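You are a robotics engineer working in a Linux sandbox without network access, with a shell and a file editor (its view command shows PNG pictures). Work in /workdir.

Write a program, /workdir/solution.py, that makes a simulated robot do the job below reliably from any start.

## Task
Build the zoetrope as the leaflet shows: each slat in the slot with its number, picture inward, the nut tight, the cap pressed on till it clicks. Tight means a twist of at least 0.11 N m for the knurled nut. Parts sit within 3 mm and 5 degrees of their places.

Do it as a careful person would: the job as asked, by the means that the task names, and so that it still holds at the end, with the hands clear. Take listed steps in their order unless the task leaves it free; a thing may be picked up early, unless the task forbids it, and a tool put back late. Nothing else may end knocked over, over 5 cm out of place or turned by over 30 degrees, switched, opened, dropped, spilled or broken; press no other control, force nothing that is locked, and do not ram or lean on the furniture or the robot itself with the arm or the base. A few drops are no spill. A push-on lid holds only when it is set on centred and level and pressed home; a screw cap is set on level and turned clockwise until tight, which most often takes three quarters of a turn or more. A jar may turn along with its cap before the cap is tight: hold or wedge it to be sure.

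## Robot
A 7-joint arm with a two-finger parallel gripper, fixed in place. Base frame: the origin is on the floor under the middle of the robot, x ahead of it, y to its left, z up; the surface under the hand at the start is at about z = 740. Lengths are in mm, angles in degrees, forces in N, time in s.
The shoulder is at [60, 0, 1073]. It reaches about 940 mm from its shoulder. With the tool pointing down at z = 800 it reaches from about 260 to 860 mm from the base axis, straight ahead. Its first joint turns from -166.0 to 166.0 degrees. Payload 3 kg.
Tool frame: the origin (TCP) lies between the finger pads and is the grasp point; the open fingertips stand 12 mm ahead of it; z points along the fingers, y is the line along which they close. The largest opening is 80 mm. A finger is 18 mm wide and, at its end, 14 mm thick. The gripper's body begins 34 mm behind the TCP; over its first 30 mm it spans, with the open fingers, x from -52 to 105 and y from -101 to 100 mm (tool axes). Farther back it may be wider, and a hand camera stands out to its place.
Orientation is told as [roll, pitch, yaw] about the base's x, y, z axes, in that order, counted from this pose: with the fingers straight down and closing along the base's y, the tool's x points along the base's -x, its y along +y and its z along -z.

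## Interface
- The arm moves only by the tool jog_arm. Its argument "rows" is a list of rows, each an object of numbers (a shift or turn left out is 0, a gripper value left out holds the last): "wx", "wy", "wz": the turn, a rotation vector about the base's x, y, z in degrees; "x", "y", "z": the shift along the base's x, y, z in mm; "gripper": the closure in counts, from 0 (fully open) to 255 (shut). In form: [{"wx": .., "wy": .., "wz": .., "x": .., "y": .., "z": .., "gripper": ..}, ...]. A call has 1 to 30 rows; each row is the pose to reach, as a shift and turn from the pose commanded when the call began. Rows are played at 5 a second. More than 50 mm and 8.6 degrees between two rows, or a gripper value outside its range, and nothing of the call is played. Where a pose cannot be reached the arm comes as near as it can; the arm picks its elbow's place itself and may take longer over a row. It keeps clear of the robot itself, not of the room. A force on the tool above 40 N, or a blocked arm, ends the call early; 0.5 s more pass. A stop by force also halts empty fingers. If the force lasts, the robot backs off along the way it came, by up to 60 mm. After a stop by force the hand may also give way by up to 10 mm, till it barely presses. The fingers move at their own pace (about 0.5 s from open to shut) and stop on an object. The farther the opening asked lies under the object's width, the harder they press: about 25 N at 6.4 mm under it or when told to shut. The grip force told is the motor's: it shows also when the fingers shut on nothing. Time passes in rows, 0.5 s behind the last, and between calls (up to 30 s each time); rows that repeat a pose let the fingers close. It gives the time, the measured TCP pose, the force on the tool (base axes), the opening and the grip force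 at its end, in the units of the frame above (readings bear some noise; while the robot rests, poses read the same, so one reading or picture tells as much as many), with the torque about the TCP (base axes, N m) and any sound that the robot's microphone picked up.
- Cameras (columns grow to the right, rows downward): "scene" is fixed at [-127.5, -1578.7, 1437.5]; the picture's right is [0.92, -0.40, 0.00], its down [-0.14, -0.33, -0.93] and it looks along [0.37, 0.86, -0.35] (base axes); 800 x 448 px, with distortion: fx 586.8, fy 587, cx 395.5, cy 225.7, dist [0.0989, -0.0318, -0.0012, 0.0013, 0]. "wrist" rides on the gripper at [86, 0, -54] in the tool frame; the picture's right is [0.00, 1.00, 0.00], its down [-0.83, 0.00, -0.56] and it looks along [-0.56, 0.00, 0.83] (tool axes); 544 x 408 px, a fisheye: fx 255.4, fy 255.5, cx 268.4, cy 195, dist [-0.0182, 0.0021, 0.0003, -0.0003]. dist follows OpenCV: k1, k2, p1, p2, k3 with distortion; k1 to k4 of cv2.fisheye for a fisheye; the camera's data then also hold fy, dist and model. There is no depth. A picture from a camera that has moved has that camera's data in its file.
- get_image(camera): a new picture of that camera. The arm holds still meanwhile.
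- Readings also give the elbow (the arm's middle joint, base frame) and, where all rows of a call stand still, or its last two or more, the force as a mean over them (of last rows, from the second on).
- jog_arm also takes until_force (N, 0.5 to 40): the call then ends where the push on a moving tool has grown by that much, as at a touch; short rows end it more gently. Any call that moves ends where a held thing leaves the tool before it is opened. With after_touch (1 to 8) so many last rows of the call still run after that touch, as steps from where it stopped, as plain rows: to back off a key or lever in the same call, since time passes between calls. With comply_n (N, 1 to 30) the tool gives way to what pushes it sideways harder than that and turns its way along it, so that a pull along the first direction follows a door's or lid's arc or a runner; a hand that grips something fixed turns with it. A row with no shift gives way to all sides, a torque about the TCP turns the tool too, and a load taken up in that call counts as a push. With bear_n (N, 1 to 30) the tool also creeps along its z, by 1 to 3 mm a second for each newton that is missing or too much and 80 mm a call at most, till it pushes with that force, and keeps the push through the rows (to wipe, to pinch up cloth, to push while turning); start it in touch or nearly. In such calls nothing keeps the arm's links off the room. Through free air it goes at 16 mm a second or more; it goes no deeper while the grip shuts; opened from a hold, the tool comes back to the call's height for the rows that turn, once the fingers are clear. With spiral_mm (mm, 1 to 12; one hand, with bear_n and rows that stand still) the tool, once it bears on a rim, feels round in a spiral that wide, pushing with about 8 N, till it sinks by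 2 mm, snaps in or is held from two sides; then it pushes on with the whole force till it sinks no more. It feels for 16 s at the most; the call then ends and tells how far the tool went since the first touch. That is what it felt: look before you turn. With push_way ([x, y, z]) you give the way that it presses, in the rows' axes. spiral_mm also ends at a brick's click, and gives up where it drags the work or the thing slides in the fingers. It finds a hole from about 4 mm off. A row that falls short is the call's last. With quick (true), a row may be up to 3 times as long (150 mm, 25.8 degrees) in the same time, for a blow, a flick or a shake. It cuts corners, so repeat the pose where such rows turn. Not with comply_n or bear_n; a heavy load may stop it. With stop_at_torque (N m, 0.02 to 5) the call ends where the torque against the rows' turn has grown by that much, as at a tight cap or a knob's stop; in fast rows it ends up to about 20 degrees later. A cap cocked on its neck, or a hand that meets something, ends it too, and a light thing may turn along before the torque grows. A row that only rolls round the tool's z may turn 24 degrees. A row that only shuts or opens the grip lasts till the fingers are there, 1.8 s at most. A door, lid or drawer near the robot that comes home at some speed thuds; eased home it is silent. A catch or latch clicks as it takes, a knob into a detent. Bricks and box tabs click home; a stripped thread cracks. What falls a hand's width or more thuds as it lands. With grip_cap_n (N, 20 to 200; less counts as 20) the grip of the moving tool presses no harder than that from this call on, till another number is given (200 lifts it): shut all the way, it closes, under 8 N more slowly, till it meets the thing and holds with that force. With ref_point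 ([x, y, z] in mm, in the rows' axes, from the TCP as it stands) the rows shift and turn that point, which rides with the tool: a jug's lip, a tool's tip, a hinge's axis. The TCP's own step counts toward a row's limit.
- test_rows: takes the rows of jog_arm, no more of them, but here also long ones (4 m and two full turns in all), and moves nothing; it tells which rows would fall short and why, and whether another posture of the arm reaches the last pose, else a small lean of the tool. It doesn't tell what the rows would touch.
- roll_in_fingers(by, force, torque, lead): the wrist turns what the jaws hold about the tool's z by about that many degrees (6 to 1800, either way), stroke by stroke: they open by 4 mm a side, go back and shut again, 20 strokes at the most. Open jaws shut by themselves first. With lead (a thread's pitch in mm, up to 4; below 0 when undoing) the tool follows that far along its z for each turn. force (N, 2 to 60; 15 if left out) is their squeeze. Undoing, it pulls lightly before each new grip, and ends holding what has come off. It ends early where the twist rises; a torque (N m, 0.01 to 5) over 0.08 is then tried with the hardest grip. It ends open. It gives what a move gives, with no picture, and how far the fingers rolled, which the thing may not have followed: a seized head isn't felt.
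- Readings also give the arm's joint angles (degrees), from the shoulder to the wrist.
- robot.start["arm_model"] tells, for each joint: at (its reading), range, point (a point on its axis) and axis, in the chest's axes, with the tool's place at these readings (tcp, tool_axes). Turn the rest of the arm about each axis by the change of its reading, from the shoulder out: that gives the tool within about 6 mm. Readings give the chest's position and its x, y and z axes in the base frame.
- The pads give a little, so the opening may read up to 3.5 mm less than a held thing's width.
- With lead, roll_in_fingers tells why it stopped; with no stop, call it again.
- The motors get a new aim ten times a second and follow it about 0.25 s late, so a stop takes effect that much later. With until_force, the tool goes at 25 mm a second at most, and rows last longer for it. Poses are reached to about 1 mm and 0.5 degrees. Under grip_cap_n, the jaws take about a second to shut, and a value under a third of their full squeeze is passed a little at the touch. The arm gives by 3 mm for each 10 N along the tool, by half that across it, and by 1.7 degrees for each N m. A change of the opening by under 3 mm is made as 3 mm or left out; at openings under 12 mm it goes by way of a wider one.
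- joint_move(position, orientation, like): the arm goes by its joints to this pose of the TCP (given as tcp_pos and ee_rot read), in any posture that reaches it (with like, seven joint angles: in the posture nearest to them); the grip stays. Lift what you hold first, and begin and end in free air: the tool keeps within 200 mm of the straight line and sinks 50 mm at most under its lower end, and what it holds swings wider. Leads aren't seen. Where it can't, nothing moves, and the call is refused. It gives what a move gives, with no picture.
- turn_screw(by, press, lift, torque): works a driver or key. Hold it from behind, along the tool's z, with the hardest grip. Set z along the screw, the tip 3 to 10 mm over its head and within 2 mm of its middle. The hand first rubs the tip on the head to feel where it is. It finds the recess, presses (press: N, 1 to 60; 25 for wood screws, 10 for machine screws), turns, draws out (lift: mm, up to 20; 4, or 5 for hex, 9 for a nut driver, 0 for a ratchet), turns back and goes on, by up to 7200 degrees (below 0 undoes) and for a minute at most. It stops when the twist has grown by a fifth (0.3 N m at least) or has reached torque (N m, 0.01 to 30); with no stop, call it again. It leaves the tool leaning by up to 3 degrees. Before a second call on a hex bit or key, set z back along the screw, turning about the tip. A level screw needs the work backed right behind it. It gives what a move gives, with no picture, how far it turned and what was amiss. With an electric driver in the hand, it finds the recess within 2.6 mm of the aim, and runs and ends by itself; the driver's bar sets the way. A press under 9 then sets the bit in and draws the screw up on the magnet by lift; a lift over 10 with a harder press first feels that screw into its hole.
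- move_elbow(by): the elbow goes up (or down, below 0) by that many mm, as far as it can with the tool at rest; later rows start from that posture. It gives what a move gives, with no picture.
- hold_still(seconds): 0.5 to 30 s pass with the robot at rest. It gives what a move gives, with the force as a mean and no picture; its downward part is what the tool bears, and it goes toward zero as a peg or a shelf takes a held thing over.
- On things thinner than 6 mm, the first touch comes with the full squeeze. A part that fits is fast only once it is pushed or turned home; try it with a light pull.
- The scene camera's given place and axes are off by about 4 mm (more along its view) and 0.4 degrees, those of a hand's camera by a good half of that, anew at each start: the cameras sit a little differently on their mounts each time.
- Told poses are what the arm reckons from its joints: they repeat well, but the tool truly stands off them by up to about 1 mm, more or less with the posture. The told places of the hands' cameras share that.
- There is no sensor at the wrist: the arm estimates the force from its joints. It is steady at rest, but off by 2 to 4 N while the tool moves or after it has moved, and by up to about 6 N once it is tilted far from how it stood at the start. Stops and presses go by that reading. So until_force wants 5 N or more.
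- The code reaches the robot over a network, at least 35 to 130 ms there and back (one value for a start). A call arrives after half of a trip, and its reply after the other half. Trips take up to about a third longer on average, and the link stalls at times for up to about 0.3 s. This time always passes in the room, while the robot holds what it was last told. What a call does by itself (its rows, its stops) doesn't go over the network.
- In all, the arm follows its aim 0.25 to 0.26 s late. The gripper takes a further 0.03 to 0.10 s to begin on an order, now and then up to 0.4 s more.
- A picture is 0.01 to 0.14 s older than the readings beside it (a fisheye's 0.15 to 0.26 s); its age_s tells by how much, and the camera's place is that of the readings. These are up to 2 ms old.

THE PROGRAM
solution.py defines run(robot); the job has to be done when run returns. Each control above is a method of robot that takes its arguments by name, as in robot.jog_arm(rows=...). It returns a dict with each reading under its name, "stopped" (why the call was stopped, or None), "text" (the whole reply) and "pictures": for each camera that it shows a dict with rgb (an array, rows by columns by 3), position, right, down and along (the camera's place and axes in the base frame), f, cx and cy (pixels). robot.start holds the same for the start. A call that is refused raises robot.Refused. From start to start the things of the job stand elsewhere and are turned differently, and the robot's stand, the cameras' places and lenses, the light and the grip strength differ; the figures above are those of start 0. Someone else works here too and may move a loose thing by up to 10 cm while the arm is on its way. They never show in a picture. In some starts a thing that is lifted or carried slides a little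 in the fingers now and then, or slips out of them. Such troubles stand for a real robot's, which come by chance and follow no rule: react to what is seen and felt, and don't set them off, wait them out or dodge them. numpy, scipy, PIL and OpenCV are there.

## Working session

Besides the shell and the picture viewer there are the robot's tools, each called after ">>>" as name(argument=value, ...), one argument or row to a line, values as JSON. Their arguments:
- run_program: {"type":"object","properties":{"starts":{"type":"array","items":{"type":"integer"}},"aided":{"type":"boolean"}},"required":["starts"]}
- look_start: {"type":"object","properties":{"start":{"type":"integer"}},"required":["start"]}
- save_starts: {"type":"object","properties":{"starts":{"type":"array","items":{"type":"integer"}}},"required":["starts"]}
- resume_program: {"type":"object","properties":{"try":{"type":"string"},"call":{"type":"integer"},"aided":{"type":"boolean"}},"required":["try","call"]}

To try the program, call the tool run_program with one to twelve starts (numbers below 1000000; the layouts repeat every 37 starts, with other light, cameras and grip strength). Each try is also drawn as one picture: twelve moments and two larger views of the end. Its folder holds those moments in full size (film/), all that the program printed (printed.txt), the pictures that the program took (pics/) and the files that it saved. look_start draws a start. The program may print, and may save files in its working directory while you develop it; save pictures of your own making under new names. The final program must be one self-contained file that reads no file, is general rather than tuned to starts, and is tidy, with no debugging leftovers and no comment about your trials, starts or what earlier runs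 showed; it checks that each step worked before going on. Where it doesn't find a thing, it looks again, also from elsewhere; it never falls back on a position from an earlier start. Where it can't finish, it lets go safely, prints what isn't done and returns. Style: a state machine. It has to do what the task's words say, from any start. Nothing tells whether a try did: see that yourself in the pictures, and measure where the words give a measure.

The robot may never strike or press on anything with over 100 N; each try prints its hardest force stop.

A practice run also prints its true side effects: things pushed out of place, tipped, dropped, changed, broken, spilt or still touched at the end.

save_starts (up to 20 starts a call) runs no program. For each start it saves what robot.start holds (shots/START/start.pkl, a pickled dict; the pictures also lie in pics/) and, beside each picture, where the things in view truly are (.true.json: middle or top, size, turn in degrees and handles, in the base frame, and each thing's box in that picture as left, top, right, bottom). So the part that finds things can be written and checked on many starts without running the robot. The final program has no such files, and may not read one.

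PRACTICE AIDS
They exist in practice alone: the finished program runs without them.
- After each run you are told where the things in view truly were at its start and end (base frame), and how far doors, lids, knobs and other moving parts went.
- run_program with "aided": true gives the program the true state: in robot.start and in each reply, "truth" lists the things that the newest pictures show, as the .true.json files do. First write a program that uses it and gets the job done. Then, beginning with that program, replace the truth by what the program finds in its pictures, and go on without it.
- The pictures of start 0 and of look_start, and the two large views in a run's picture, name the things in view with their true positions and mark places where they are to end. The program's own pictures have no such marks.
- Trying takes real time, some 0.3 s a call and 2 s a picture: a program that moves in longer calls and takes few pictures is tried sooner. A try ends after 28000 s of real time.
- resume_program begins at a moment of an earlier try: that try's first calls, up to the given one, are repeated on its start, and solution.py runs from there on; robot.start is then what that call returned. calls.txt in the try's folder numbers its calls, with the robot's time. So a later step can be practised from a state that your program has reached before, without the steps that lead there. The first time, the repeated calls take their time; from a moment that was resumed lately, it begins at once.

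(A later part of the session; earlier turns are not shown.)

```bash
cd /workdir; cat src/78_scout.py src/65_hunt.py
```

```text
# ---------------------------------------------------------------- looking for things

# Turn from the azimuth, height above the bench, lean, and shift outward and to the left.
CALIBRATION_POSES = [(-90, 250, 0, 0, 0), (-90, 165, 0, 30, -30), (0, 165, 0, 0, 50), (0, 190, 25, 75, -40),
                     (90, 165, 0, -30, -30), (90, 250, 0, 0, 60), (180, 165, 0, 0, 0), (90, 190, 22, 0, 60)]


class Scout:
    """Takes pictures, and enters what they show in the bench's model."""

    def __init__(self, arm, bench, pilot):
        self.arm, self.bench, self.pilot = arm, bench, pilot
        self.just_found = None

    def look_from(self, poses, close=False):
        """Views from these poses or from as near as the arm gets; only close ones may be taken down among things."""
        views = []
        for pose in poses:
            roomy = close and self.pilot.choose([Grip(pose.place + by * UP, pose.axes, cost=by) for by in (0, 30, 60)],
                                                least=12)
            pose = roomy or self.pilot.aloft(pose)
            if pose is None:
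                continue
            with suppress(Setback):
                self.pilot.travel(Grip(pose.place, pose.axes))
                views.append(self.arm.look())
        if not views:
            raise Setback("there is no place to look from")
        return views

    def look_over(self, place, height, spins=(-90, 0, 90, 180), aside=70, close=False):
        """Views of a place from above and a little aside, with the hand turned in several ways."""
        yaws = self.arm.chain.azimuth(place) + np.array(spins)
        over = at(place, self.bench.table + height)
        return self.look_from((Pose(over - aside * heading(yaw), tool_axes(yaw)) for yaw in yaws), close)

    def look_round(self, thing, pose):
        """Views of a thing from five sides, from as near as suits its size."""
        middle, small = pose.world(thing.middle), thing in STACK
        return self.look_over(middle, middle[2] - self.bench.table + (50 if small else 150), (-110, -40, 30, 100, 170),
                              0 if small else 70, small)

    def sweep(self, reach, azimuths, lean):
        azimuths = np.unique(np.clip(azimuths, -105, 105))
        if abs(azimuths[-1] - self.arm.joints[0]) < abs(azimuths[0] - self.arm.joints[0]):
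            azimuths = azimuths[::-1]
        return self.look_from(Pose(self.arm.chain.polar(reach, azimuth, self.bench.table + 320),
                                   tool_axes(azimuth, lean)) for azimuth in azimuths)

    def sweep_near(self, shift=0.0):
        return self.sweep(400, np.arange(-105, 106, 35) + shift, 0)

    def sweep_far(self, shift=0.0):
        return self.sweep(660, self.arm.chain.azimuth(self.bench.place(FOOT)) + np.arange(-66, 67, 22) + shift, 20)

    def plan(self, views, centre, height, half, step):
        return Plan(views, at(centre, self.bench.table + height), half, step, self.bench.wood)

    def calibrate_on_disk(self):
        bench, disk = self.bench, self.bench.place(DISK)
        frame = upright(disk, self.arm.chain.azimuth(disk))
        views = self.look_from(frame.carry(Pose(np.array([out, left, height]), tool_axes(spin, lean)))
                               for spin, height, lean, out, left in CALIBRATION_POSES)
        errors, table, left_over = calibrate([view.shot for view in views], disk, bench.table)
        if left_over > 0.5:
            raise Setback("the pictures of the disk do not agree")
        self.arm.errors, bench.table = errors, table
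        return [View(view.shot, errors) for view in views]

    def survey(self, shift):
        """Looks over the whole bench, sets the camera right, and finds the kit."""
        arm, bench = self.arm, self.bench
        views = self.sweep_near(shift)
        spots = spot_disk(self.plan(views, arm.chain.shoulder, Disk.FLOOR, 850, 4))
        if not spots:
            raise Setback("the disk does not show")
        bench.enter(DISK, upright(at(spots[0], bench.table)))
        bench.wood = wood_tone(views, bench.pose(DISK))
        near = self.calibrate_on_disk()
        views = [View(view.shot, arm.errors) for view in views]
        if not (self.find_disk(near, spots[0], 30) and self.find_foot(views, arm.chain.shoulder, 850)):
            raise Setback("the disk or the foot does not show")
        self.chart(views + self.sweep_far(shift / 2))

    def chart(self, views):
        bench, foot = self.bench, self.bench.place(FOOT)
        if not (self.find_foot(views, foot, 110) and self.find_hoop(views, foot, 700)):
            raise Setback("the foot or the hoop does not show")
        facing = bearing_of(bench.place(HOOP) - bench.place(DISK)) + 90
        facing += 180 * (heading(facing) @ (self.arm.chain.shoulder - foot) < 0)
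        leaflets = spot_leaflet(self.plan(views, foot, 0, 800, 4), facing)
        if not leaflets or not self.find_racks(views, facing):
            raise Setback("the leaflet or a rack does not show")
        bench.enter(LEAFLET, leaflets[0])
        low, high = (self.plan(views, foot, height, 750, 3) for height in (10, 30))
        for part in (COLUMN, BEARING, COLLAR, NUT, CAP):
            self.pick_out(part, views, high if part is COLUMN else low, 0.25)
        bench.mark_extent()

    def accept(self, thing, fits, least, points=12):
        """Enters the best of some fits, if enough of its outline lies on edges."""
        best = max(fits, key=lambda fit: fit.share(points), default=None)
        if best is None or best.share(points) < least:
            return False
        self.bench.enter(thing, upright(best.pose.place, best.pose.facing))
        return True

    def fit_disk(self, views, centre, half, spread):
        """The first fit of the disk near a place whose lines and hues agree with the views; None if there is none."""
        bench, filled = self.bench, self.bench.filled(DISK)
        floor = at(centre, (bench.home(DISK).place[2] if DISK in bench.done else bench.table) + Disk.FLOOR)
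        for spot in [floor] + spot_disk(Plan(views, floor, half + 80, 2.0)):
            for facing in (bench.pose(DISK).facing, slot_one(views, spot)):
                fit = fit_outline(views, partial(DISK.outline, filled=filled), upright(spot - Disk.FLOOR * UP, facing),
                                  spread, 7, lines=True)
                if fit.share(30) > 0.6 and sectors_agree(views, fit.pose, filled):
                    return fit
        return None

    def find_disk(self, views, centre, half):
        return self.accept(DISK, filter(None, [self.fit_disk(views, centre, half, TURNING)]), 0)

    def fit_standing(self, thing, views, guesses, reach):
        return [fit_outline(views, thing.outline, upright(at(guess, self.bench.table)), SLIDING, reach)
                for guess in guesses]

    def find_foot(self, views, centre, half):
        guesses = spot_round(self.plan(views, centre, Foot.EDGE, half + Foot.RADIUS, 3), "green", 0, Foot.RADIUS, 0.4)
        return self.accept(FOOT, self.fit_standing(FOOT, views, guesses, 7), 0.4, 30)

    def find_hoop(self, views, centre, half):
        plan = self.plan(views, centre, Hoop.HEIGHT, half + Hoop.SKIRT, 3)
        guesses = spot_round(plan, "red", Hoop.INNER, Hoop.SKIRT + 8, 0.3)
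        return self.accept(HOOP, self.fit_standing(HOOP, views, guesses, 7), 0.3, 40)

    def fit_racks(self, views, centre, half, facing, filled):
        plan = self.plan(views, centre, Rack.FLOOR + Slat.HEIGHT - 5, half + 220, 3)
        return [fit_outline(views, posed(Slat.head, *filled), guess.raised(self.bench.table - guess.place[2]),
                            TURNING / 1.5, 5) for guess in spot_racks(plan, facing, filled)]

    def find_racks(self, views, facing):
        """Finds both full racks, and numbers their slats by the hues of the balls."""
        bench = self.bench
        fits = sorted(self.fit_racks(views, bench.place(FOOT), 380, facing, Rack.slots), key=Fit.share)[-2:]
        colours = np.array([ball_colour(views, fit.pose.carry(slot)) for fit in fits for slot in Rack.slots])
        errors = hue_error(colours[:, None], Slat.HUES)
        slots, numbers = linear_sum_assignment(errors ** 2)
        if len(fits) < 2 or errors[slots, numbers].max() > 25:
            return False
        for rack, fit in zip(RACKS, fits):
            self.accept(rack, [fit], 0)
        for (rack, slot), index in zip(product(RACKS, Rack.slots), numbers):
            bench.put(SLATS[index], rack, slot)
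        return True

    def pick_out(self, part, views, plan, least):
        """Finds a small part that stands on the bench, by its tint and then by its outline."""
        bench = self.bench
        depth, side, _ = np.moveaxis(bench.pose(LEAFLET).local(plan.grid), -1, 0)
        masked = (depth < 0) & (abs(side) < Leaflet.WIDTH / 2)
        masked |= plan.within(bench.place(DISK), Disk.RADIUS * (DISK not in bench.done))
        masked |= plan.within(bench.place(HOOP), Hoop.SKIRT + 4) & ~plan.within(bench.place(HOOP), Hoop.INNER - 4)
        for other in STACK:
            if other is not part and bench.knows(other):
                masked |= plan.within(bench.place(other), other.radius)
        guesses = spot_round(plan, part.tint, part.hole, part.radius, 0.2, masked)
        return self.accept(part, self.fit_standing(part, views, guesses, 5), least)

    def find(self, thing, views, centre, half):
        """Finds a thing that stands by itself, within this distance of a place."""
        if thing in RACKS:
            fits = self.fit_racks(views, centre, half, self.bench.pose(thing).facing, self.bench.filled(thing))
            return self.accept(thing, [fit for fit in fits if self.holds_its_slats(thing, views, fit.pose)], 0.4)
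        finder = {DISK: self.find_disk, FOOT: self.find_foot, HOOP: self.find_hoop}.get(thing)
        if finder:
            return finder(views, centre, half)
        far = half > 60
        plan = self.plan(views, centre, thing.height - 4, half + 2 * thing.radius, 3 if far else 1.5)
        return self.pick_out(thing, views, plan, 0.35 if far else 0.5)

    def holds_its_slats(self, rack, views, pose):
        return np.median([hue_error(ball_colour(views, pose.carry(slot)), slat.hue)
                          for slat, slot in zip(self.bench.slats_in(rack), self.bench.filled(rack))]) < 25

    def check(self, thing, view, half=30):
        """Measures a thing anew from close by; one that a search has just found may fail to show in one view."""
        stands = self.find(thing, [view], self.bench.place(thing), half)
        if stands and thing.stances:
            stands = fit_stance([view], thing, self.bench.place(thing)).pose.tilt < 1
        if not stands and thing is not self.just_found:
            raise Lost(thing)

    def check_spindle(self, view):
        self.check(DISK if DISK in self.bench.done else FOOT, view, 20)

    def check_drum(self, view):
        """Sees by the heads of its slats that the full drum stands where it stood."""
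        drum = self.bench.pose(DISK)
        fit = fit_outline([view], posed(Slat.head, *DISK.slots), drum, TURNING, 5)
        if (fit.share(30) < 0.3 or apart(fit.pose.place, drum.place) > 6) and DISK is not self.just_found:
            raise Lost(DISK)

    def face_slat(self, slat, grip):
        """A view of a slat in its rack, of its front if that can be had, with the hand turned much as for this grip."""
        pose, solids = self.bench.pose(slat), self.bench.solids((slat, self.bench.holder(slat)))
        ball, stands = pose.world(Slat.HEIGHT / 2 * UP), []
        for yaw, front, rise in product((60, 90, 120, -60, -90, -120), (90, 60, -90), (135, 165, 195, 225)):
            stand = pose.carry(Grip(np.array([front, 0, rise]), tool_axes(yaw), grip.opening))
            sight = stand.world(CAMERA) - ball
            hidden = cylinder_distance(solids, ball, unit(sight), 30, np.linalg.norm(sight), 0) < 12
            if abs(unit(sight) @ pose.axes[:, 0]) > 0.3:
                turned = angle_between(stand.axes, grip.axes)
                stands.append(stand.dearer(rise / 10 - front / 6 + turned / 10 + 99 * hidden))
        stand = self.pilot.choose(stands)
        if stand is None:
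            raise Setback(f"there is no place from which to look at {slat.name}")
        self.pilot.travel(stand)
        return self.arm.look()

    def check_slat(self, slat, view):
        """Measures a slat in its rack anew, and the rack as long as it holds enough slats; tells the slat's pose."""
        bench = self.bench
        rack, slot = bench.stands[slat]
        row = fit_outline([view], posed(Slat.head, *bench.filled(rack)), bench.pose(rack),
                          TURNING * [0.5, 0.5, 1, 1, 1, 0.15], 7)
        own = fit_outline([view], Slat.head, row.pose.carry(slot), np.array([0.5, 0.5, 0.01, 0.01, 2, 0.3]), 4)
        from_behind = own.pose.local(view.origin)[0] < 0
        if own.share() > 0.5 and (from_behind or hue_error(ball_colour([view], own.pose), slat.hue) < 25):
            if len(bench.filled(rack)) > 3:
                self.accept(rack, [row], 0)
            return upright(own.pose.place, own.pose.facing)
        if slat is self.just_found:
            return bench.pose(slat)
        raise Lost(slat)

    def is_home(self, part, views):
        """Whether a part shows at its place on the spindle."""
        home = self.bench.home(part)
        if part is DISK:
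            facing = slot_one(views, home.world(Disk.FLOOR * UP))
            fit = fit_outline(views, DISK.outline, home.spun(facing), TURNING, 5, lines=True)
        else:
            fit = fit_outline(views, part.outline, home, SLIDING / 4, 3)
        return fit.share() > 0.5 and apart(fit.pose.place, home.place) < 2.5

    def measure_held(self, spin):
        """Corrects the grip by how the thing shows over bare bench, as it may have slid or swung between the pads."""
        thing, grip = self.pilot.load
        view, = self.look_over(self.bench.free_spots[self.bench.clearances().argmax()], 0, (spin,))
        tool, outline = view.shot.tool, posed(thing.outline, grip.holding(upright(0 * UP)))
        fit = fit_outline([view], outline, tool, BETWEEN_PADS, 16)
        if fit.share() > 0.5:
            self.pilot.load = thing, grip.holding(fit.pose).relate(replace(grip, place=tool.place, axes=tool.axes))

    def search(self, thing, lost_at):
        """Looks for a thing near where it was lost, then from higher up, and then all over the bench."""
        bench, views, misses = self.bench, [], []
        centre = bench.place(thing if thing in bench.stands else FOOT) if lost_at is None else lost_at
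        self.just_found = thing
        for look, half in ((partial(self.look_over, centre, 230), 170), (partial(self.look_over, centre, 330), 380),
                           (self.sweep_near, 700), (self.sweep_far, 900)):
            with suppress(Setback):
                views += look()
                if self.find_standing(thing, views, centre, half) or self.find_fallen(thing, views, centre, half, misses):
                    return
        raise GiveUp(f"the {thing.name} is not to be found")

    def find_standing(self, thing, views, centre, half):
        """Finds a thing at its place on the spindle or upright on the bench.

        For a slat it only looks where its rack is, and for a small part where that may be.
        """
        bench = self.bench
        if thing is bench.next and thing in STACK and thing.slides and self.is_home(thing, views):
            bench.mount(thing)
            return True
        if thing not in SLATS:
            return self.find(thing, views, centre, half) and not thing.stances
        if bench.knows(thing) and bench.holder(thing):
            self.find(bench.holder(thing), views, bench.place(bench.holder(thing)), 110)
        return False

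    def find_fallen(self, thing, views, centre, half, misses):
        """Finds a thing that lies in any way; the likeliest poses are looked at again from all round.

        The places where that shows nothing are added to the misses, and are less likely from then on.
        """
        bench = self.bench
        if thing not in ORDER or (thing is DISK and DISK in bench.done):
            return False
        if thing is DISK:
            fit = self.fit_disk(views, centre, half, 3 * FREE)
            if fit:
                bench.enter_fallen(DISK, fit.pose)
            return bool(fit)

        def promise(verdict):
            trust, pose = verdict
            return trust * 0.6 ** sum(apart(pose.world(thing.middle), miss) < 25 for miss in misses)

        hunt = Hunt(thing, views, bench)
        guesses = [bench.home(thing), *([bench.pose(thing)] if thing in bench.stands else [])]
        verdicts = hunt.best(guesses, hunt.seeds(centre, half, self.arm.chain.shoulder))
        for _ in range(2):
            verdict = max(verdicts, key=promise)
            if promise(verdict) < 0.17:
                break
            misses.append(verdict[1].world(thing.middle))
            with suppress(Setback):
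                trust, pose = Hunt(thing, self.look_round(thing, verdict[1]), bench).confirm(verdict[1])
                if trust > 0.5:
                    bench.enter_fallen(thing, pose)
                    return True
        return False


# ---------------------------------------------------------------- finding a thing that has fallen

def paint_evidence(view, thing, wood):
    """For each pixel and each paint of a thing: 1 where it shows that paint, 0 for another of them, else -1.

    In the shade a tint may be deeper than it is in the light.
    """
    tone = tone_of(view.rgb) - wood
    bare, light = likeness(tone, "wood"), np.log(view.rgb.max(2) + 4)
    if thing in SLATS:
        shade = np.average(light, weights=bare ** 4 + 1e-6) - light
        dark = np.clip((shade - 0.45 - 0.45 * bare) / 0.3, 0, 1)
        layers = [dark * (1 - likeness(tone, "green")), (1 - dark) * likeness(tone, "grey"),
                  (1 - bare) * np.clip(2 - hue_error(rainbow(view.rgb) / 2, thing.hue) / 10, 0, 1)]
    else:
        layers = [likeness(np.minimum(tone, [0.8, 0.65, 9]), thing.tint)]
    layers = np.stack([blur(layer.astype(np.float32), 0.7) for layer in layers], -1)
    return layers + np.minimum(layers.sum(-1, keepdims=True), 1) - 1


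def pixel_weights(view, solids, wood):
    """How much each pixel counts: less off the bench or on a known thing, and nothing on the hand."""
    pixels = np.mgrid[:view.rgb.shape[1], :view.rgb.shape[0]].T
    weights = np.full(pixels.shape[:2], 0.15, np.float32)
    bare = (blur(likeness(tone_of(view.rgb) - wood, "wood"), 2) > 0.6).astype(np.uint8)
    for patch in sorted(cv2.findContours(bare, cv2.RETR_EXTERNAL, cv2.CHAIN_APPROX_SIMPLE)[0], key=cv2.contourArea)[-1:]:
        cv2.fillConvexPoly(weights, cv2.convexHull(patch), 1.0)
    radii = 8 * view.focal[0] / np.linalg.norm(solids - view.origin, axis=1)
    for pixel, radius in zip(view.pixels(solids).round().astype(int).tolist(), radii):
        cv2.circle(weights, pixel, int(radius), 0.3, -1)
    return weights * view.sample(view.origin + 300 * view.rays(pixels))[1]


class Hunt:
    """Looks for a thing that may lie in any way, by how well its skin matches the paints that some views show."""

    def __init__(self, thing, views, bench):
        self.thing, self.views, self.bench = thing, views, bench
        self.chance = np.random.default_rng(0)
        self.weights = [pixel_weights(view, bench.solids((thing,)), bench.wood) for view in views]
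        self.evidence = [paint_evidence(view, thing, bench.wood) * weights[..., None]
                         for view, weights in zip(views, self.weights)]

    def seeds(self, centre, half, shoulder):
        """The places over the bench that look most like some paint of it in all views."""
        plan = Plan(self.views, at(centre, self.bench.table), half + 100, 4, self.bench.wood)
        over_bench = plan.ring_mean(plan.tint("wood"), 0, 130) > 0.3
        over_bench &= plan.within(centre, half) & ~plan.within(shoulder, 240)
        grids, alike = plan.grid + lattice(0, 0, [5, 20, 40, 65, 90, 120])[:, None, None], 0
        for view, evidence in zip(self.views, self.evidence):
            values, shown = view.sample(grids, blur(evidence.max(2), min(self.thing.box[0, 3] / 5, 4)))
            alike = alike + values * shown
        return [grids[alike.argmax(0)[cell]][cell] for cell in plan.peaks(alike.max(0) * over_bench, 0.1, 45, 5)]

    def score(self, middles, axes):
        """For each of many poses, the area of skin that matches less that which does not, and the area in sight."""
        points, normals, paints = self.thing.skin
        points = middles[:, None] + (points - self.thing.middle) @ axes.transpose(0, 2, 1)
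        normals, matched, seen = normals @ axes.transpose(0, 2, 1), 0, 0
        for view, weights, evidence in zip(self.views, self.weights, self.evidence):
            pixels = np.clip(view.pixels(points).round(), 0, np.array(weights.shape[::-1]) - 1).astype(int)
            areas = np.maximum((normals * unit(view.origin - middles)[:, None]).sum(2), 0)
            matched += (areas * evidence[pixels[..., 1], pixels[..., 0], paints]).sum(1)
            seen += (areas * weights[pixels[..., 1], pixels[..., 0]]).sum(1)
        return matched, seen

    def flipped(self, middles, axes):
        flips = turn(np.array(self.thing.flips))
        return np.repeat(middles, len(flips), 0), (axes[:, None] @ flips).reshape(-1, 3, 3)

    def climb(self, seed):
        """The best pose near a seed, by keeping the best of many and shaking them less and less."""
        body = self.thing.points - self.thing.middle
        middles, axes = np.tile(seed, (3000, 1)), Rotation.random(3000, self.chance).as_matrix()
        for shake in np.geomspace(0.35, 0.015, 16):
            steps = shake * self.chance.uniform(0, 1, (len(middles), 1))
            middles = middles + np.abs(body).max() * steps * self.chance.normal(size=middles.shape)
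            axes = turn(90 * steps * self.chance.normal(size=middles.shape)) @ axes
            middles[:, 2] = np.maximum(middles[:, 2], self.bench.table - (axes[:, 2] @ body.T).min(1))
            strayed = np.linalg.norm(middles - seed, axis=1) > np.abs(body).max() + 10
            best = np.argsort(1e5 * strayed - self.score(middles, axes)[0])[:60]
            flips = self.flipped(middles[best], axes[best])
            middles, axes = (np.r_[np.repeat(all_[best], 12, 0), more] for all_, more in zip((middles, axes), flips))
        return Pose(middles[0] - axes[0] @ self.thing.middle, axes[0])

    def judge(self, fit, leeway=0.0):
        """How far a fit can be trusted, up to 1, and its pose turned the right way round."""
        thing = self.thing
        middles, axes = self.flipped(fit.pose.world(thing.middle)[None], fit.pose.axes[None])
        matched, seen = self.score(middles, axes)
        matches = matched / (seen + 1)
        best = np.argmax(matches + 0.1 * (thing in STACK) * axes[:, 2, 2])
        taken = any(np.linalg.norm(self.bench.pose(other).world(other.middle) - middles[0]) < 9
                    for other in ORDER if other is not thing and self.bench.knows(other))
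        trust = fit.share(60) * min((matches[best] + leeway) / 0.6, 1) * (not taken)
        return trust, Pose(middles[0] - axes[best] @ thing.middle, axes[best])

    def best(self, guesses, seeds, leeway=0.0):
        """What judge tells of the fits from some guesses and from the poses near some seeds, the most trusted first."""
        fits = (fit_outline(self.views, self.thing.outline, guess, FREE, 4)
                for guess in (*guesses, *map(self.climb, seeds)))
        return sorted((self.judge(fit, leeway) for fit in fits), key=lambda verdict: -verdict[0])

    def confirm(self, guess):
        """What judge tells of the best fit near a guess.

        A round part more likely lies in a stance than not, and its gloss hides much of its tint from close by.
        """
        middle, leeway = self.thing.middle, 0.6 * bool(self.thing.stances)
        trust, pose = self.best([guess], [guess.world(middle)] * 3, leeway)[0]
        if self.thing.stances:
            verdict = self.judge(fit_stance(self.views, self.thing, self.bench.ground(pose.world(middle))), leeway)
            if verdict[0] > 0.75 * trust:
                return verdict
        return trust, pose
```

```bash
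cd /workdir; cat src/80_plan.py src/85_hand.py src/70_bench.py
```

```text
# ---------------------------------------------------------------- thinking ahead

YAWS = np.arange(0, 360, 15.0)


def from_above(grip):
    return grip.axes[2, 2] < -0.52 and abs(grip.axes[2, 1]) < 0.48


class Planner:
    """Works out where to take hold and where to put things, on the bench as it is or as it will be."""

    def __init__(self, arm, bench):
        self.arm, self.bench, self.pilot = arm, bench, Pilot(arm, bench)

    def on(self, bench):
        return Planner(self.arm, bench)

    def best(self, grips, without, rises, **demands):
        """The best of some grips, with a small liking for those that turn the hand least."""
        grips = [grip.dearer(angle_between(self.arm.aim.axes, grip.axes) / 60) for grip in grips if from_above(grip)]
        return self.pilot.choose(grips, without, rises, **demands)

    def grip(self, thing, grips=None, **demands):
        """The best grip on a thing where it is; fingers that shut along a slope are disliked."""
        pose = self.bench.pose(thing)
        ground = max(self.bench.table, pose.world(thing.points)[:, 2].min())
        grips = [pose.carry(grip).over(ground) for grip in (thing.grips if grips is None else grips)]
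        return self.best([grip.dearer(400 * abs(grip.axes[2, 1])) for grip in grips], (thing,), (0, thing.rise),
                         **demands)

    def true_grip(self, thing, **demands):
        return self.grip(thing, [grip for grip in thing.grips if grip.true], **demands)

    def is_handy(self, thing):
        """Whether there will be a good grip on a thing when its turn has come; a slat may be taken before that."""
        return self.on(self.bench.before(SLATS[0] if thing in SLATS else thing)).true_grip(thing, least=7) is not None

    def gets_cramped(self, slat):
        """Whether a slat had better go to another slot of a rack now, before the drum's wall grows up beside it."""
        later = self.on(self.bench.before(slat)).true_grip(slat, least=7)
        if later and later.cost < 50:
            return False
        grip = self.suited_grip(slat, (grip for grip in slat.grips if grip.true), self.free_slot)
        return grip is not None and (later is None or grip.cost < later.cost - 25)

    def fits_home(self, slat, grip):
        """Whether it is a slat's turn, and it can go into its slot with this grip as the drum stands."""
        return slat is self.bench.next and bool(self.pilot.choose([self.bench.home(slat).carry(grip)], (slat,), (0, 25)))

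    def suited_grip(self, slat, grips, suits):
        """The best of some grips on a slat that passes a test, to which it is told in the slat's frame."""
        pose = self.bench.pose(slat)
        return self.grip(slat, grips, accept=lambda grip: suits(slat, pose.relate(grip)))

    def direct_grip(self, slat):
        return self.suited_grip(slat, (grip for grip in slat.grips if grip.true), self.fits_home)

    def passing_grip(self, slat):
        """A grip with which a slat can be stood in some slot, or else be laid down in another way."""
        return self.suited_grip(slat, filter(from_above, slat.grips), self.free_slot) or self.grip(slat)

    def easy_slats(self, facings):
        """For each facing of the drum, how many of the next slats could go in without turning it."""
        bench, counts = self.bench, np.zeros(len(facings), int)
        for count, slat in enumerate(slat for slat in SLATS if slat not in bench.done and bench.knows(slat)):
            sides = ([grip for grip in slat.grips if grip.true and side * grip.axes[0, 1] > 0] for side in (1, -1))
            grips = [bench.pose(slat).relate(grip) for grip in map(partial(self.grip, slat), sides) if grip]
            for i in np.flatnonzero(counts == count):
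                slots = [upright(bench.home(DISK).place, facings[i] + by).carry(HOMES[slat][1]) for by in (-5, 5)]
                counts[i] += any(self.pilot.reaches(slot.carry(grip) for slot in slots)
                                 for grip in grips or slat.straight)
        return counts

    def walled_in(self, facing):
        """How many slats would have no straight grip once the first three stand in a drum that faces this way."""
        bench = self.bench.before(SLATS[3]).imagined(DISK, upright(self.bench.place(FOOT), facing))
        return sum(not self.on(bench).grip(slat, slat.straight, least=7) for slat in SLATS[3:])

    def over_spindle(self, part, grip):
        """The tool's pose that holds a part over the spindle's tip; the disk is turned to suit its slats."""
        tip = self.bench.pose(FOOT).world((Foot.SPINDLE + 14) * UP)
        grips = [replace(upright(tip, yaw).carry(grip), cost=0) for yaw in YAWS]
        if part is DISK:
            costs = 8 * (12 - self.easy_slats(YAWS)) + [50 * self.walled_in(facing) for facing in YAWS]
        else:
            costs = [abs(wrap(grip.facing - self.arm.chain.azimuth(tip) - 225)) / 10 for grip in grips]
        return self.best(map(Grip.dearer, grips, costs), (FOOT, *STACK), (0, -65 if part.slides else -20))

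    def free_spot(self, thing, grip):
        """The tool's pose that puts a thing on the bench where there will be a good grip on it.

        It is held as it rests, or else tipped so little, or so little above the bench, that it settles that way.
        """
        bench = self.bench
        space = bench.clearances() - np.abs(thing.points - thing.middle).max()
        costs = np.linalg.norm(bench.free_spots - self.arm.aim.place, axis=1) + 20 * np.clip(60 - space, 0, None)

        def is_roomy(spot):
            return self.on(bench.before(thing).imagined(thing, upright(spot))).grip(thing, thing.straight, least=14)

        def leaves_handy(down):
            later = self.on(bench.imagined(thing, grip.holding(down)))
            return thing not in SLATS or later.grip(thing, filter(from_above, thing.grips), least=7)

        spots = list(islice(filter(is_roomy, [bench.free_spots[i] for i in np.argsort(costs) if space[i] > 15][::3]), 12))
        ways = product(range(len(thing.rests)), thing.tips, (0, 4))
        for order, tip, gap in sorted(ways, key=lambda way: 4.5 * way[0] + abs(way[1]) + way[2]):
            way = thing.lying(gap * UP, turn(thing.rests[order]) @ turn(tip * grip.axes[:, 1])).carry(grip)
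            if not from_above(way) or way.place[2] < 2 + box_depth(HAND, way.axes):
                continue
            for spot in spots:
                downs = (upright(spot, yaw).carry(replace(way, cost=0)) for yaw in YAWS)
                down = self.best(downs, (), (0, 45), least=2, accept=leaves_handy)
                if down:
                    return down
        return None

    def free_slot(self, slat, grip):
        """The holder and the slot for a slat held with this grip: its own, or one that it can be taken from again."""
        bench = self.bench
        if self.fits_home(slat, grip):
            return HOMES[slat]
        for holder in (DISK, *RACKS) if slat is bench.next else RACKS:
            for slot in bench.free_slots(holder):
                pose = bench.pose(holder).carry(slot)
                if (self.pilot.choose([pose.carry(grip)], (slat,), (0, 40), least=7)
                        and self.on(bench.imagined(slat, pose).before(slat)).grip(slat, slat.straight, least=7)):
                    return holder, slot
        return None

    def drum_turn(self, turns):
        """The first of these turns that can be made by a slat in the drum, with that slat and its grip."""
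        drum = self.bench.pose(DISK)
        for by, slat in product(turns, self.bench.slats_in(DISK)[::-1]):
            arc = [drum.spun(angle) for angle in np.linspace(0, by, int(abs(by) / 10) + 2)]
            grip = self.grip(slat, slat.straight,
                             accept=lambda grip: self.pilot.reaches(pose.carry(drum.relate(grip)) for pose in arc))
            if grip:
                return by, slat, grip
        return None

    def drag(self, thing):
        """The way of the shut fingers that press on a thing and slide it to where it can be gripped."""
        bench, pose = self.bench, self.bench.pose(thing)
        points, solids = pose.world(thing.points), bench.solids((thing,))
        low, inside = cKDTree(solids[solids[:, 2] < bench.table + 30, :2]), cKDTree(bench.free_spots[:, :2])
        tops = (at(spot, points[np.hypot(*(points - spot).T[:2]) < 15, 2].max())
                for spot in pose.world(thing.middle * [[1], [0.4], [1.6]]))
        pokes = [Grip.poke(top, yaw, lean).dearer(apart(top, pose.world(thing.middle)) / 3)
                 for top, yaw, lean in product(tops, YAWS, (0, 15, -15, 30, -30, 45))]
        pivot = upright(pose.world(thing.middle))
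        for length, spin, direction in product((25, 50, 80, 120, 170), (0, 40, -40, 80, -80), range(0, 360, 30)):
            moves = [pivot.shifted(share * length * heading(direction)).spun(share * spin)
                     for share in np.linspace(0, 1, length // 20 + 3)]
            way = [move.carry(pivot.relate(pose)) for move in moves]
            crowding = [(low.query(step.world(thing.points)[:, :2])[0] < 9).sum() for step in way]
            outside = inside.query([move.place[:2] for move in moves])[0]
            if crowding[-1] or np.diff(crowding).max() > 0 or outside[-1] > max(20, outside[0]):
                continue
            if not self.on(bench.imagined(thing, way[-1])).grip(thing, filter(from_above, thing.grips), least=14):
                continue

            def along(poke):
                return [move.carry(pivot.relate(poke)) for move in moves]

            poke = self.best(pokes, (thing,), (0, 30), accept=lambda poke: all(
                self.pilot.choose([step], (thing,)) for step in along(poke)[::-1]))
            if poke:
                return along(poke)
        return None

    def rack_shift(self, thing, dragged):
        """A short drag of a rack that makes a thing handy, with the slat and the grip to drag it by."""
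        bench = self.bench
        racks = [rack for rack in RACKS if apart(bench.place(rack), bench.place(thing)) < 290]
        for length, rack, direction in product((16, 24, 32, 42), racks, range(0, 360, 30)):
            by, slats = length * heading(direction) - dragged[rack], bench.slats_in(rack)
            after = self.on(bench.imagined(rack, bench.pose(rack).shifted(by)))
            if not (self.has_way(rack, by) and (after.is_handy(thing) if thing in SLATS else after.grip(thing, least=6))
                    and all(map(after.is_handy, slats))):
                continue
            for slat in sorted(slats, key=lambda slat: apart(bench.place(slat), bench.place(rack))):
                grip = self.grip(slat, slat.straight, least=7,
                                 accept=lambda grip: after.pilot.choose([grip.shifted(by)], (slat,), (0, 45)))
                if grip:
                    return by, slat, grip
        return None

    def has_way(self, rack, by):
        """Whether a rack with its slats can slide so far without meeting anything, now or later."""
        bench, load = self.bench, (rack, *self.bench.slats_in(rack))
        others = cKDTree(np.r_[bench.solids(load), bench.before(HOOP).solids(load)])
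        points = np.concatenate([bench.pose(thing).world(thing.points) for thing in load])
        gaps = [others.query(points + share * by)[0].min() for share in (0, 0.33, 0.67, 1)]
        return min(gaps) > min(gaps[0] - 1, 6)


# ---------------------------------------------------------------- holding and letting go

# Where to try again, along the thing's x and y, when it lands on a rim. The second try is sure to land on it.
HOLE_SEARCH = [(0, 0), (4.5, 0), (1.3, 0), (-1.3, 0), (0, 1.3), (0, -1.3), (2.6, 0), (-2.6, 0)]
SLOT_SEARCH = [(0, 0), (-4.5, 0), (0, 1.8), (0, -1.8), (1.5, 0), (-1.5, 0)]
# The same for a part that is on the spindle's thin tip already and lands on the shoulder below.
SHOULDER_SEARCH = [(0, 0), (0.8, 0), (-0.8, 0), (0, 0.8), (0, -0.8), (1.1, 1.1), (-1.1, -1.1), (1.1, -1.1), (-1.1, 1.1)]


class Hand:
    """Takes hold of things, feels them into their holes, and lets them go."""

    def __init__(self, arm, bench, pilot):
        self.arm, self.bench, self.pilot = arm, bench, pilot

    @property
    def thing(self):
        return self.pilot.load and self.pilot.load[0]

    @property
    def grip(self):
        return self.pilot.load[1]

    @property
    def pose(self):
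        """The pose that is commanded for the thing in the hand."""
        return self.grip.holding(self.arm.aim)

    def holds(self):
        return bool(self.pilot.load) and self.arm.gap > self.grip.width - max(2.5, self.grip.width / 6)

    def check_hold(self):
        if not self.holds():
            raise Setback("the fingers hold nothing")

    def reach_for(self, grip):
        """Goes down to a grip from above it, feeling for anything in the way; the last few mm may be given up."""
        arm = self.arm
        arm.line(grip.backed(max(20, arm.aim.place[2] - grip.place[2])), grip.opening)
        if arm.feel(grip, 12, step=5):
            short = arm.tool.place[2] - grip.place[2]
            if short > 4:
                raise Setback("the fingers met something on their way down")
            grip = grip.backed(max(0, short) + 1)
        arm.line(grip, rest=1)

    def close_on(self, grip):
        self.reach_for(grip)
        self.arm.fingers(0)
        if not -max(2.5, grip.width / 6) < self.arm.gap - grip.width < 2.5:
            raise Setback(f"the fingers shut to {self.arm.gap:.1f} mm instead of {grip.width:.1f} mm")

    def take(self, thing, pose, grip):
        self.close_on(grip)
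        miss = grip.local(self.arm.tool.place) * [1, 0, 1]
        self.pilot.load = thing, pose.relate(replace(grip, place=grip.world(miss)))
        self.bench.away.add(thing)

    def draw_out(self):
        self.arm.line(self.arm.aim.backed(24), step=8)
        self.check_hold()

    def bring(self, pose, **pace):
        """Moves what is held straight to a pose."""
        self.arm.line(pose.carry(self.grip), **pace)

    def sink(self, mouth, depth, force):
        """Lowers what is held through a pose; tells how far below that it gets, up to a depth."""
        self.bring(mouth.raised(self.pose.place[2] - mouth.place[2]), step=3, swing=2, rest=2)
        met = self.arm.feel(mouth.raised(-depth).carry(self.grip), force)
        self.check_hold()
        return mouth.place[2] - self.grip.holding(self.arm.tool).place[2] if met else depth

    def feel_in(self, mouth, depth, enough, force, shifts):
        """Lowers what is held into a slot or onto the spindle; tells whether it went to this depth at the first go.

        Where it lands on the rim, it tries a little to the sides. A thing that has slid down in the fingers lands
        early each time, so a try also counts as in where it sinks by enough more than another one.
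        """
        sinks = {}
        for over in (mouth.shifted(mouth.axes @ [*shift, 0]) for shift in shifts):
            sinks[over] = self.sink(over, depth, force)
            if sinks[over] > min(0, *sinks.values()) + enough:
                return list(sinks.values()) == [depth]
            self.arm.lift(15, step=5)
            best = max(sinks, key=sinks.get)
            if sinks[best] > sinks[over] + enough:
                self.sink(best, depth, force)
                return False
        raise Setback(f"the {self.thing.name} does not go in")

    def wring(self, twist):
        """Turns the shut fingers clockwise, step by step; tells whether that comes to take such a twist."""
        arm = self.arm
        arm.settle()
        slack, twists = arm.moment[2], []
        for _ in range(8):
            arm.line(arm.aim.spun(-2.5), rest=2)
            arm.settle()
            twists.append(arm.moment[2] - slack)
            if len(twists) > 3 and np.mean(twists[-3:]) > twist:
                return True
        return False

    def release(self, opening, rise, rows=3, step=8.0):
        self.arm.fingers(opening, rows)
        self.pilot.load = None
        self.arm.line(self.arm.aim.backed(rise), step=step)

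    def release_slat(self):
        """Opens just enough to let go, so that the fingers keep the slat upright while it settles."""
        self.release(self.grip.width + 3.5, 24, rows=8, step=6)


# ---------------------------------------------------------------- what is known of the bench

class Bench:
    """Where everything was seen last: each thing's holder, if it has one, and its pose on that.

    Things that have been taken up or have gone missing since are away.
    """

    def __init__(self):
        self.table = 740.0
        self.wood = np.zeros(3)
        self.free_spots = np.zeros((0, 3))
        self.stands = {}
        self.away = set()
        self.done = []

    @property
    def next(self):
        """The first thing of the leaflet that is not in its place yet."""
        return next((thing for thing in ORDER if thing not in self.done), None)

    def knows(self, thing):
        return thing in self.stands and thing not in self.away

    def holder(self, thing):
        return self.stands[thing][0]

    def pose(self, thing):
        holder, pose = self.stands[thing]
        return self.pose(holder).carry(pose) if holder else pose

    def place(self, thing):
        return self.pose(thing).place

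    def home(self, thing):
        holder, pose = HOMES[thing]
        return self.pose(holder).carry(pose)

    def slats_in(self, holder):
        return [slat for slat in SLATS if self.knows(slat) and self.holder(slat) is holder]

    def filled(self, holder):
        return [self.stands[slat][1] for slat in self.slats_in(holder)]

    def free_slots(self, holder):
        """The empty slots of a holder, each either way round."""
        taken = self.filled(holder)
        free = (slot for slot in holder.slots if all(apart(slot.place, other.place) > 9 for other in taken))
        return [way for slot in free for way in (slot, slot.spun(180))]

    def ground(self, point):
        """The spot under a point, on the bench or on the disk's floor."""
        floor = self.pose(DISK).world(Disk.FLOOR * UP)
        on_disk = self.knows(DISK) and apart(point, floor) < Disk.SLOTS and point[2] > floor[2]
        return at(point, floor[2] if on_disk else self.table)

    def lies_askew(self, thing):
        """Whether a thing is neither in a holder nor standing on the bench as it did at first."""
        holder, pose = self.stands[thing]
        return not holder and (thing in SLATS or pose.tilt > 1 or pose.place[2] > self.table + 1)

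    def put(self, thing, holder, pose):
        self.stands[thing] = holder, pose
        self.away.discard(thing)
        if HOMES.get(thing) == (holder, pose) and thing not in self.done:
            self.done.append(thing)

    def mount(self, thing):
        self.put(thing, *HOMES[thing])

    def lose(self, thing):
        self.away.add(thing)
        self.done = [other for other in self.done if other is not thing]

    def enter(self, thing, pose):
        """Notes where a thing was seen; the disk on its spindle also tells where the foot is."""
        if thing is DISK and DISK in self.done:
            self.put(FOOT, None, upright(at(pose.place, self.table)))
            self.put(DISK, FOOT, HOMES[DISK][1].spun(pose.facing))
        else:
            self.put(thing, None, pose)

    def enter_fallen(self, thing, pose):
        """Notes a thing that may lie in any way; one that is all but in a slot, on the spindle or flat is set right."""
        self.lose(thing)
        middle, lowest = pose.world(thing.middle), pose.world(thing.points)[:, 2].min()
        for holder in (DISK, *RACKS) if thing in SLATS else ():
            for slot in self.free_slots(holder):
                stand = self.pose(holder).carry(slot)
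                if np.linalg.norm(stand.world(thing.middle) - middle) < 6 and angle_between(stand.axes, pose.axes) < 7:
                    return self.put(thing, holder, slot)
        if thing in (NUT, CAP) and apart(middle, self.place(FOOT)) < 4 and pose.tilt < 15:
            return self.put(thing, FOOT, upright((pose.place[2] - self.table) * UP))
        for up in (turn(rest)[2] for rest in thing.rests):
            if lowest < self.table + 3 and pose.axes[2] @ up > np.cos(np.radians(4)):
                error = Rotation.align_vectors(UP, pose.axes @ up)[0].as_matrix()
                pose = thing.lying(at(middle, self.table), error @ pose.axes)
        return self.put(thing, None, pose)

    def imagined(self, thing, pose):
        """The bench as it would be with a thing at another pose."""
        other = copy(self)
        other.stands, other.away, other.done = dict(self.stands), set(self.away), list(self.done)
        other.enter(thing, pose)
        return other

    def before(self, thing):
        """The bench as it will be when this thing's turn has come."""
        later = self.imagined(FOOT, self.pose(FOOT))
        for earlier in ORDER[:ORDER.index(thing)]:
            if earlier not in self.done:
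                later.mount(earlier)
        return later

    def solids(self, without=()):
        """Points on everything but these things."""
        things = (thing for thing in self.stands if thing not in without and thing not in self.away)
        return np.concatenate([np.zeros((1, 3)), *(self.pose(thing).world(thing.points) for thing in things)])

    def tallest(self):
        """The height of the highest thing but the leaflet."""
        return max(self.table + Foot.SPINDLE, self.solids((LEAFLET,))[:, 2].max())

    def clearances(self):
        """How far each free spot is from all things, and from where the drum will be."""
        taken = np.r_[self.solids(), self.home(DISK).world(DISK.points)]
        return cKDTree(taken[:, :2]).query(self.free_spots[:, :2])[0]

    def mark_extent(self):
        """Notes the spots among the kit, where there is surely bench to set something down on."""
        hull = cv2.convexHull(self.solids()[1:, :2].astype(np.float32))
        spots = level_grid(self.place(FOOT), self.table, 700, 20).reshape(-1, 3)
        self.free_spots = spots[[cv2.pointPolygonTest(hull, (x, y), True) > 35 for x, y, _ in spots]]
```

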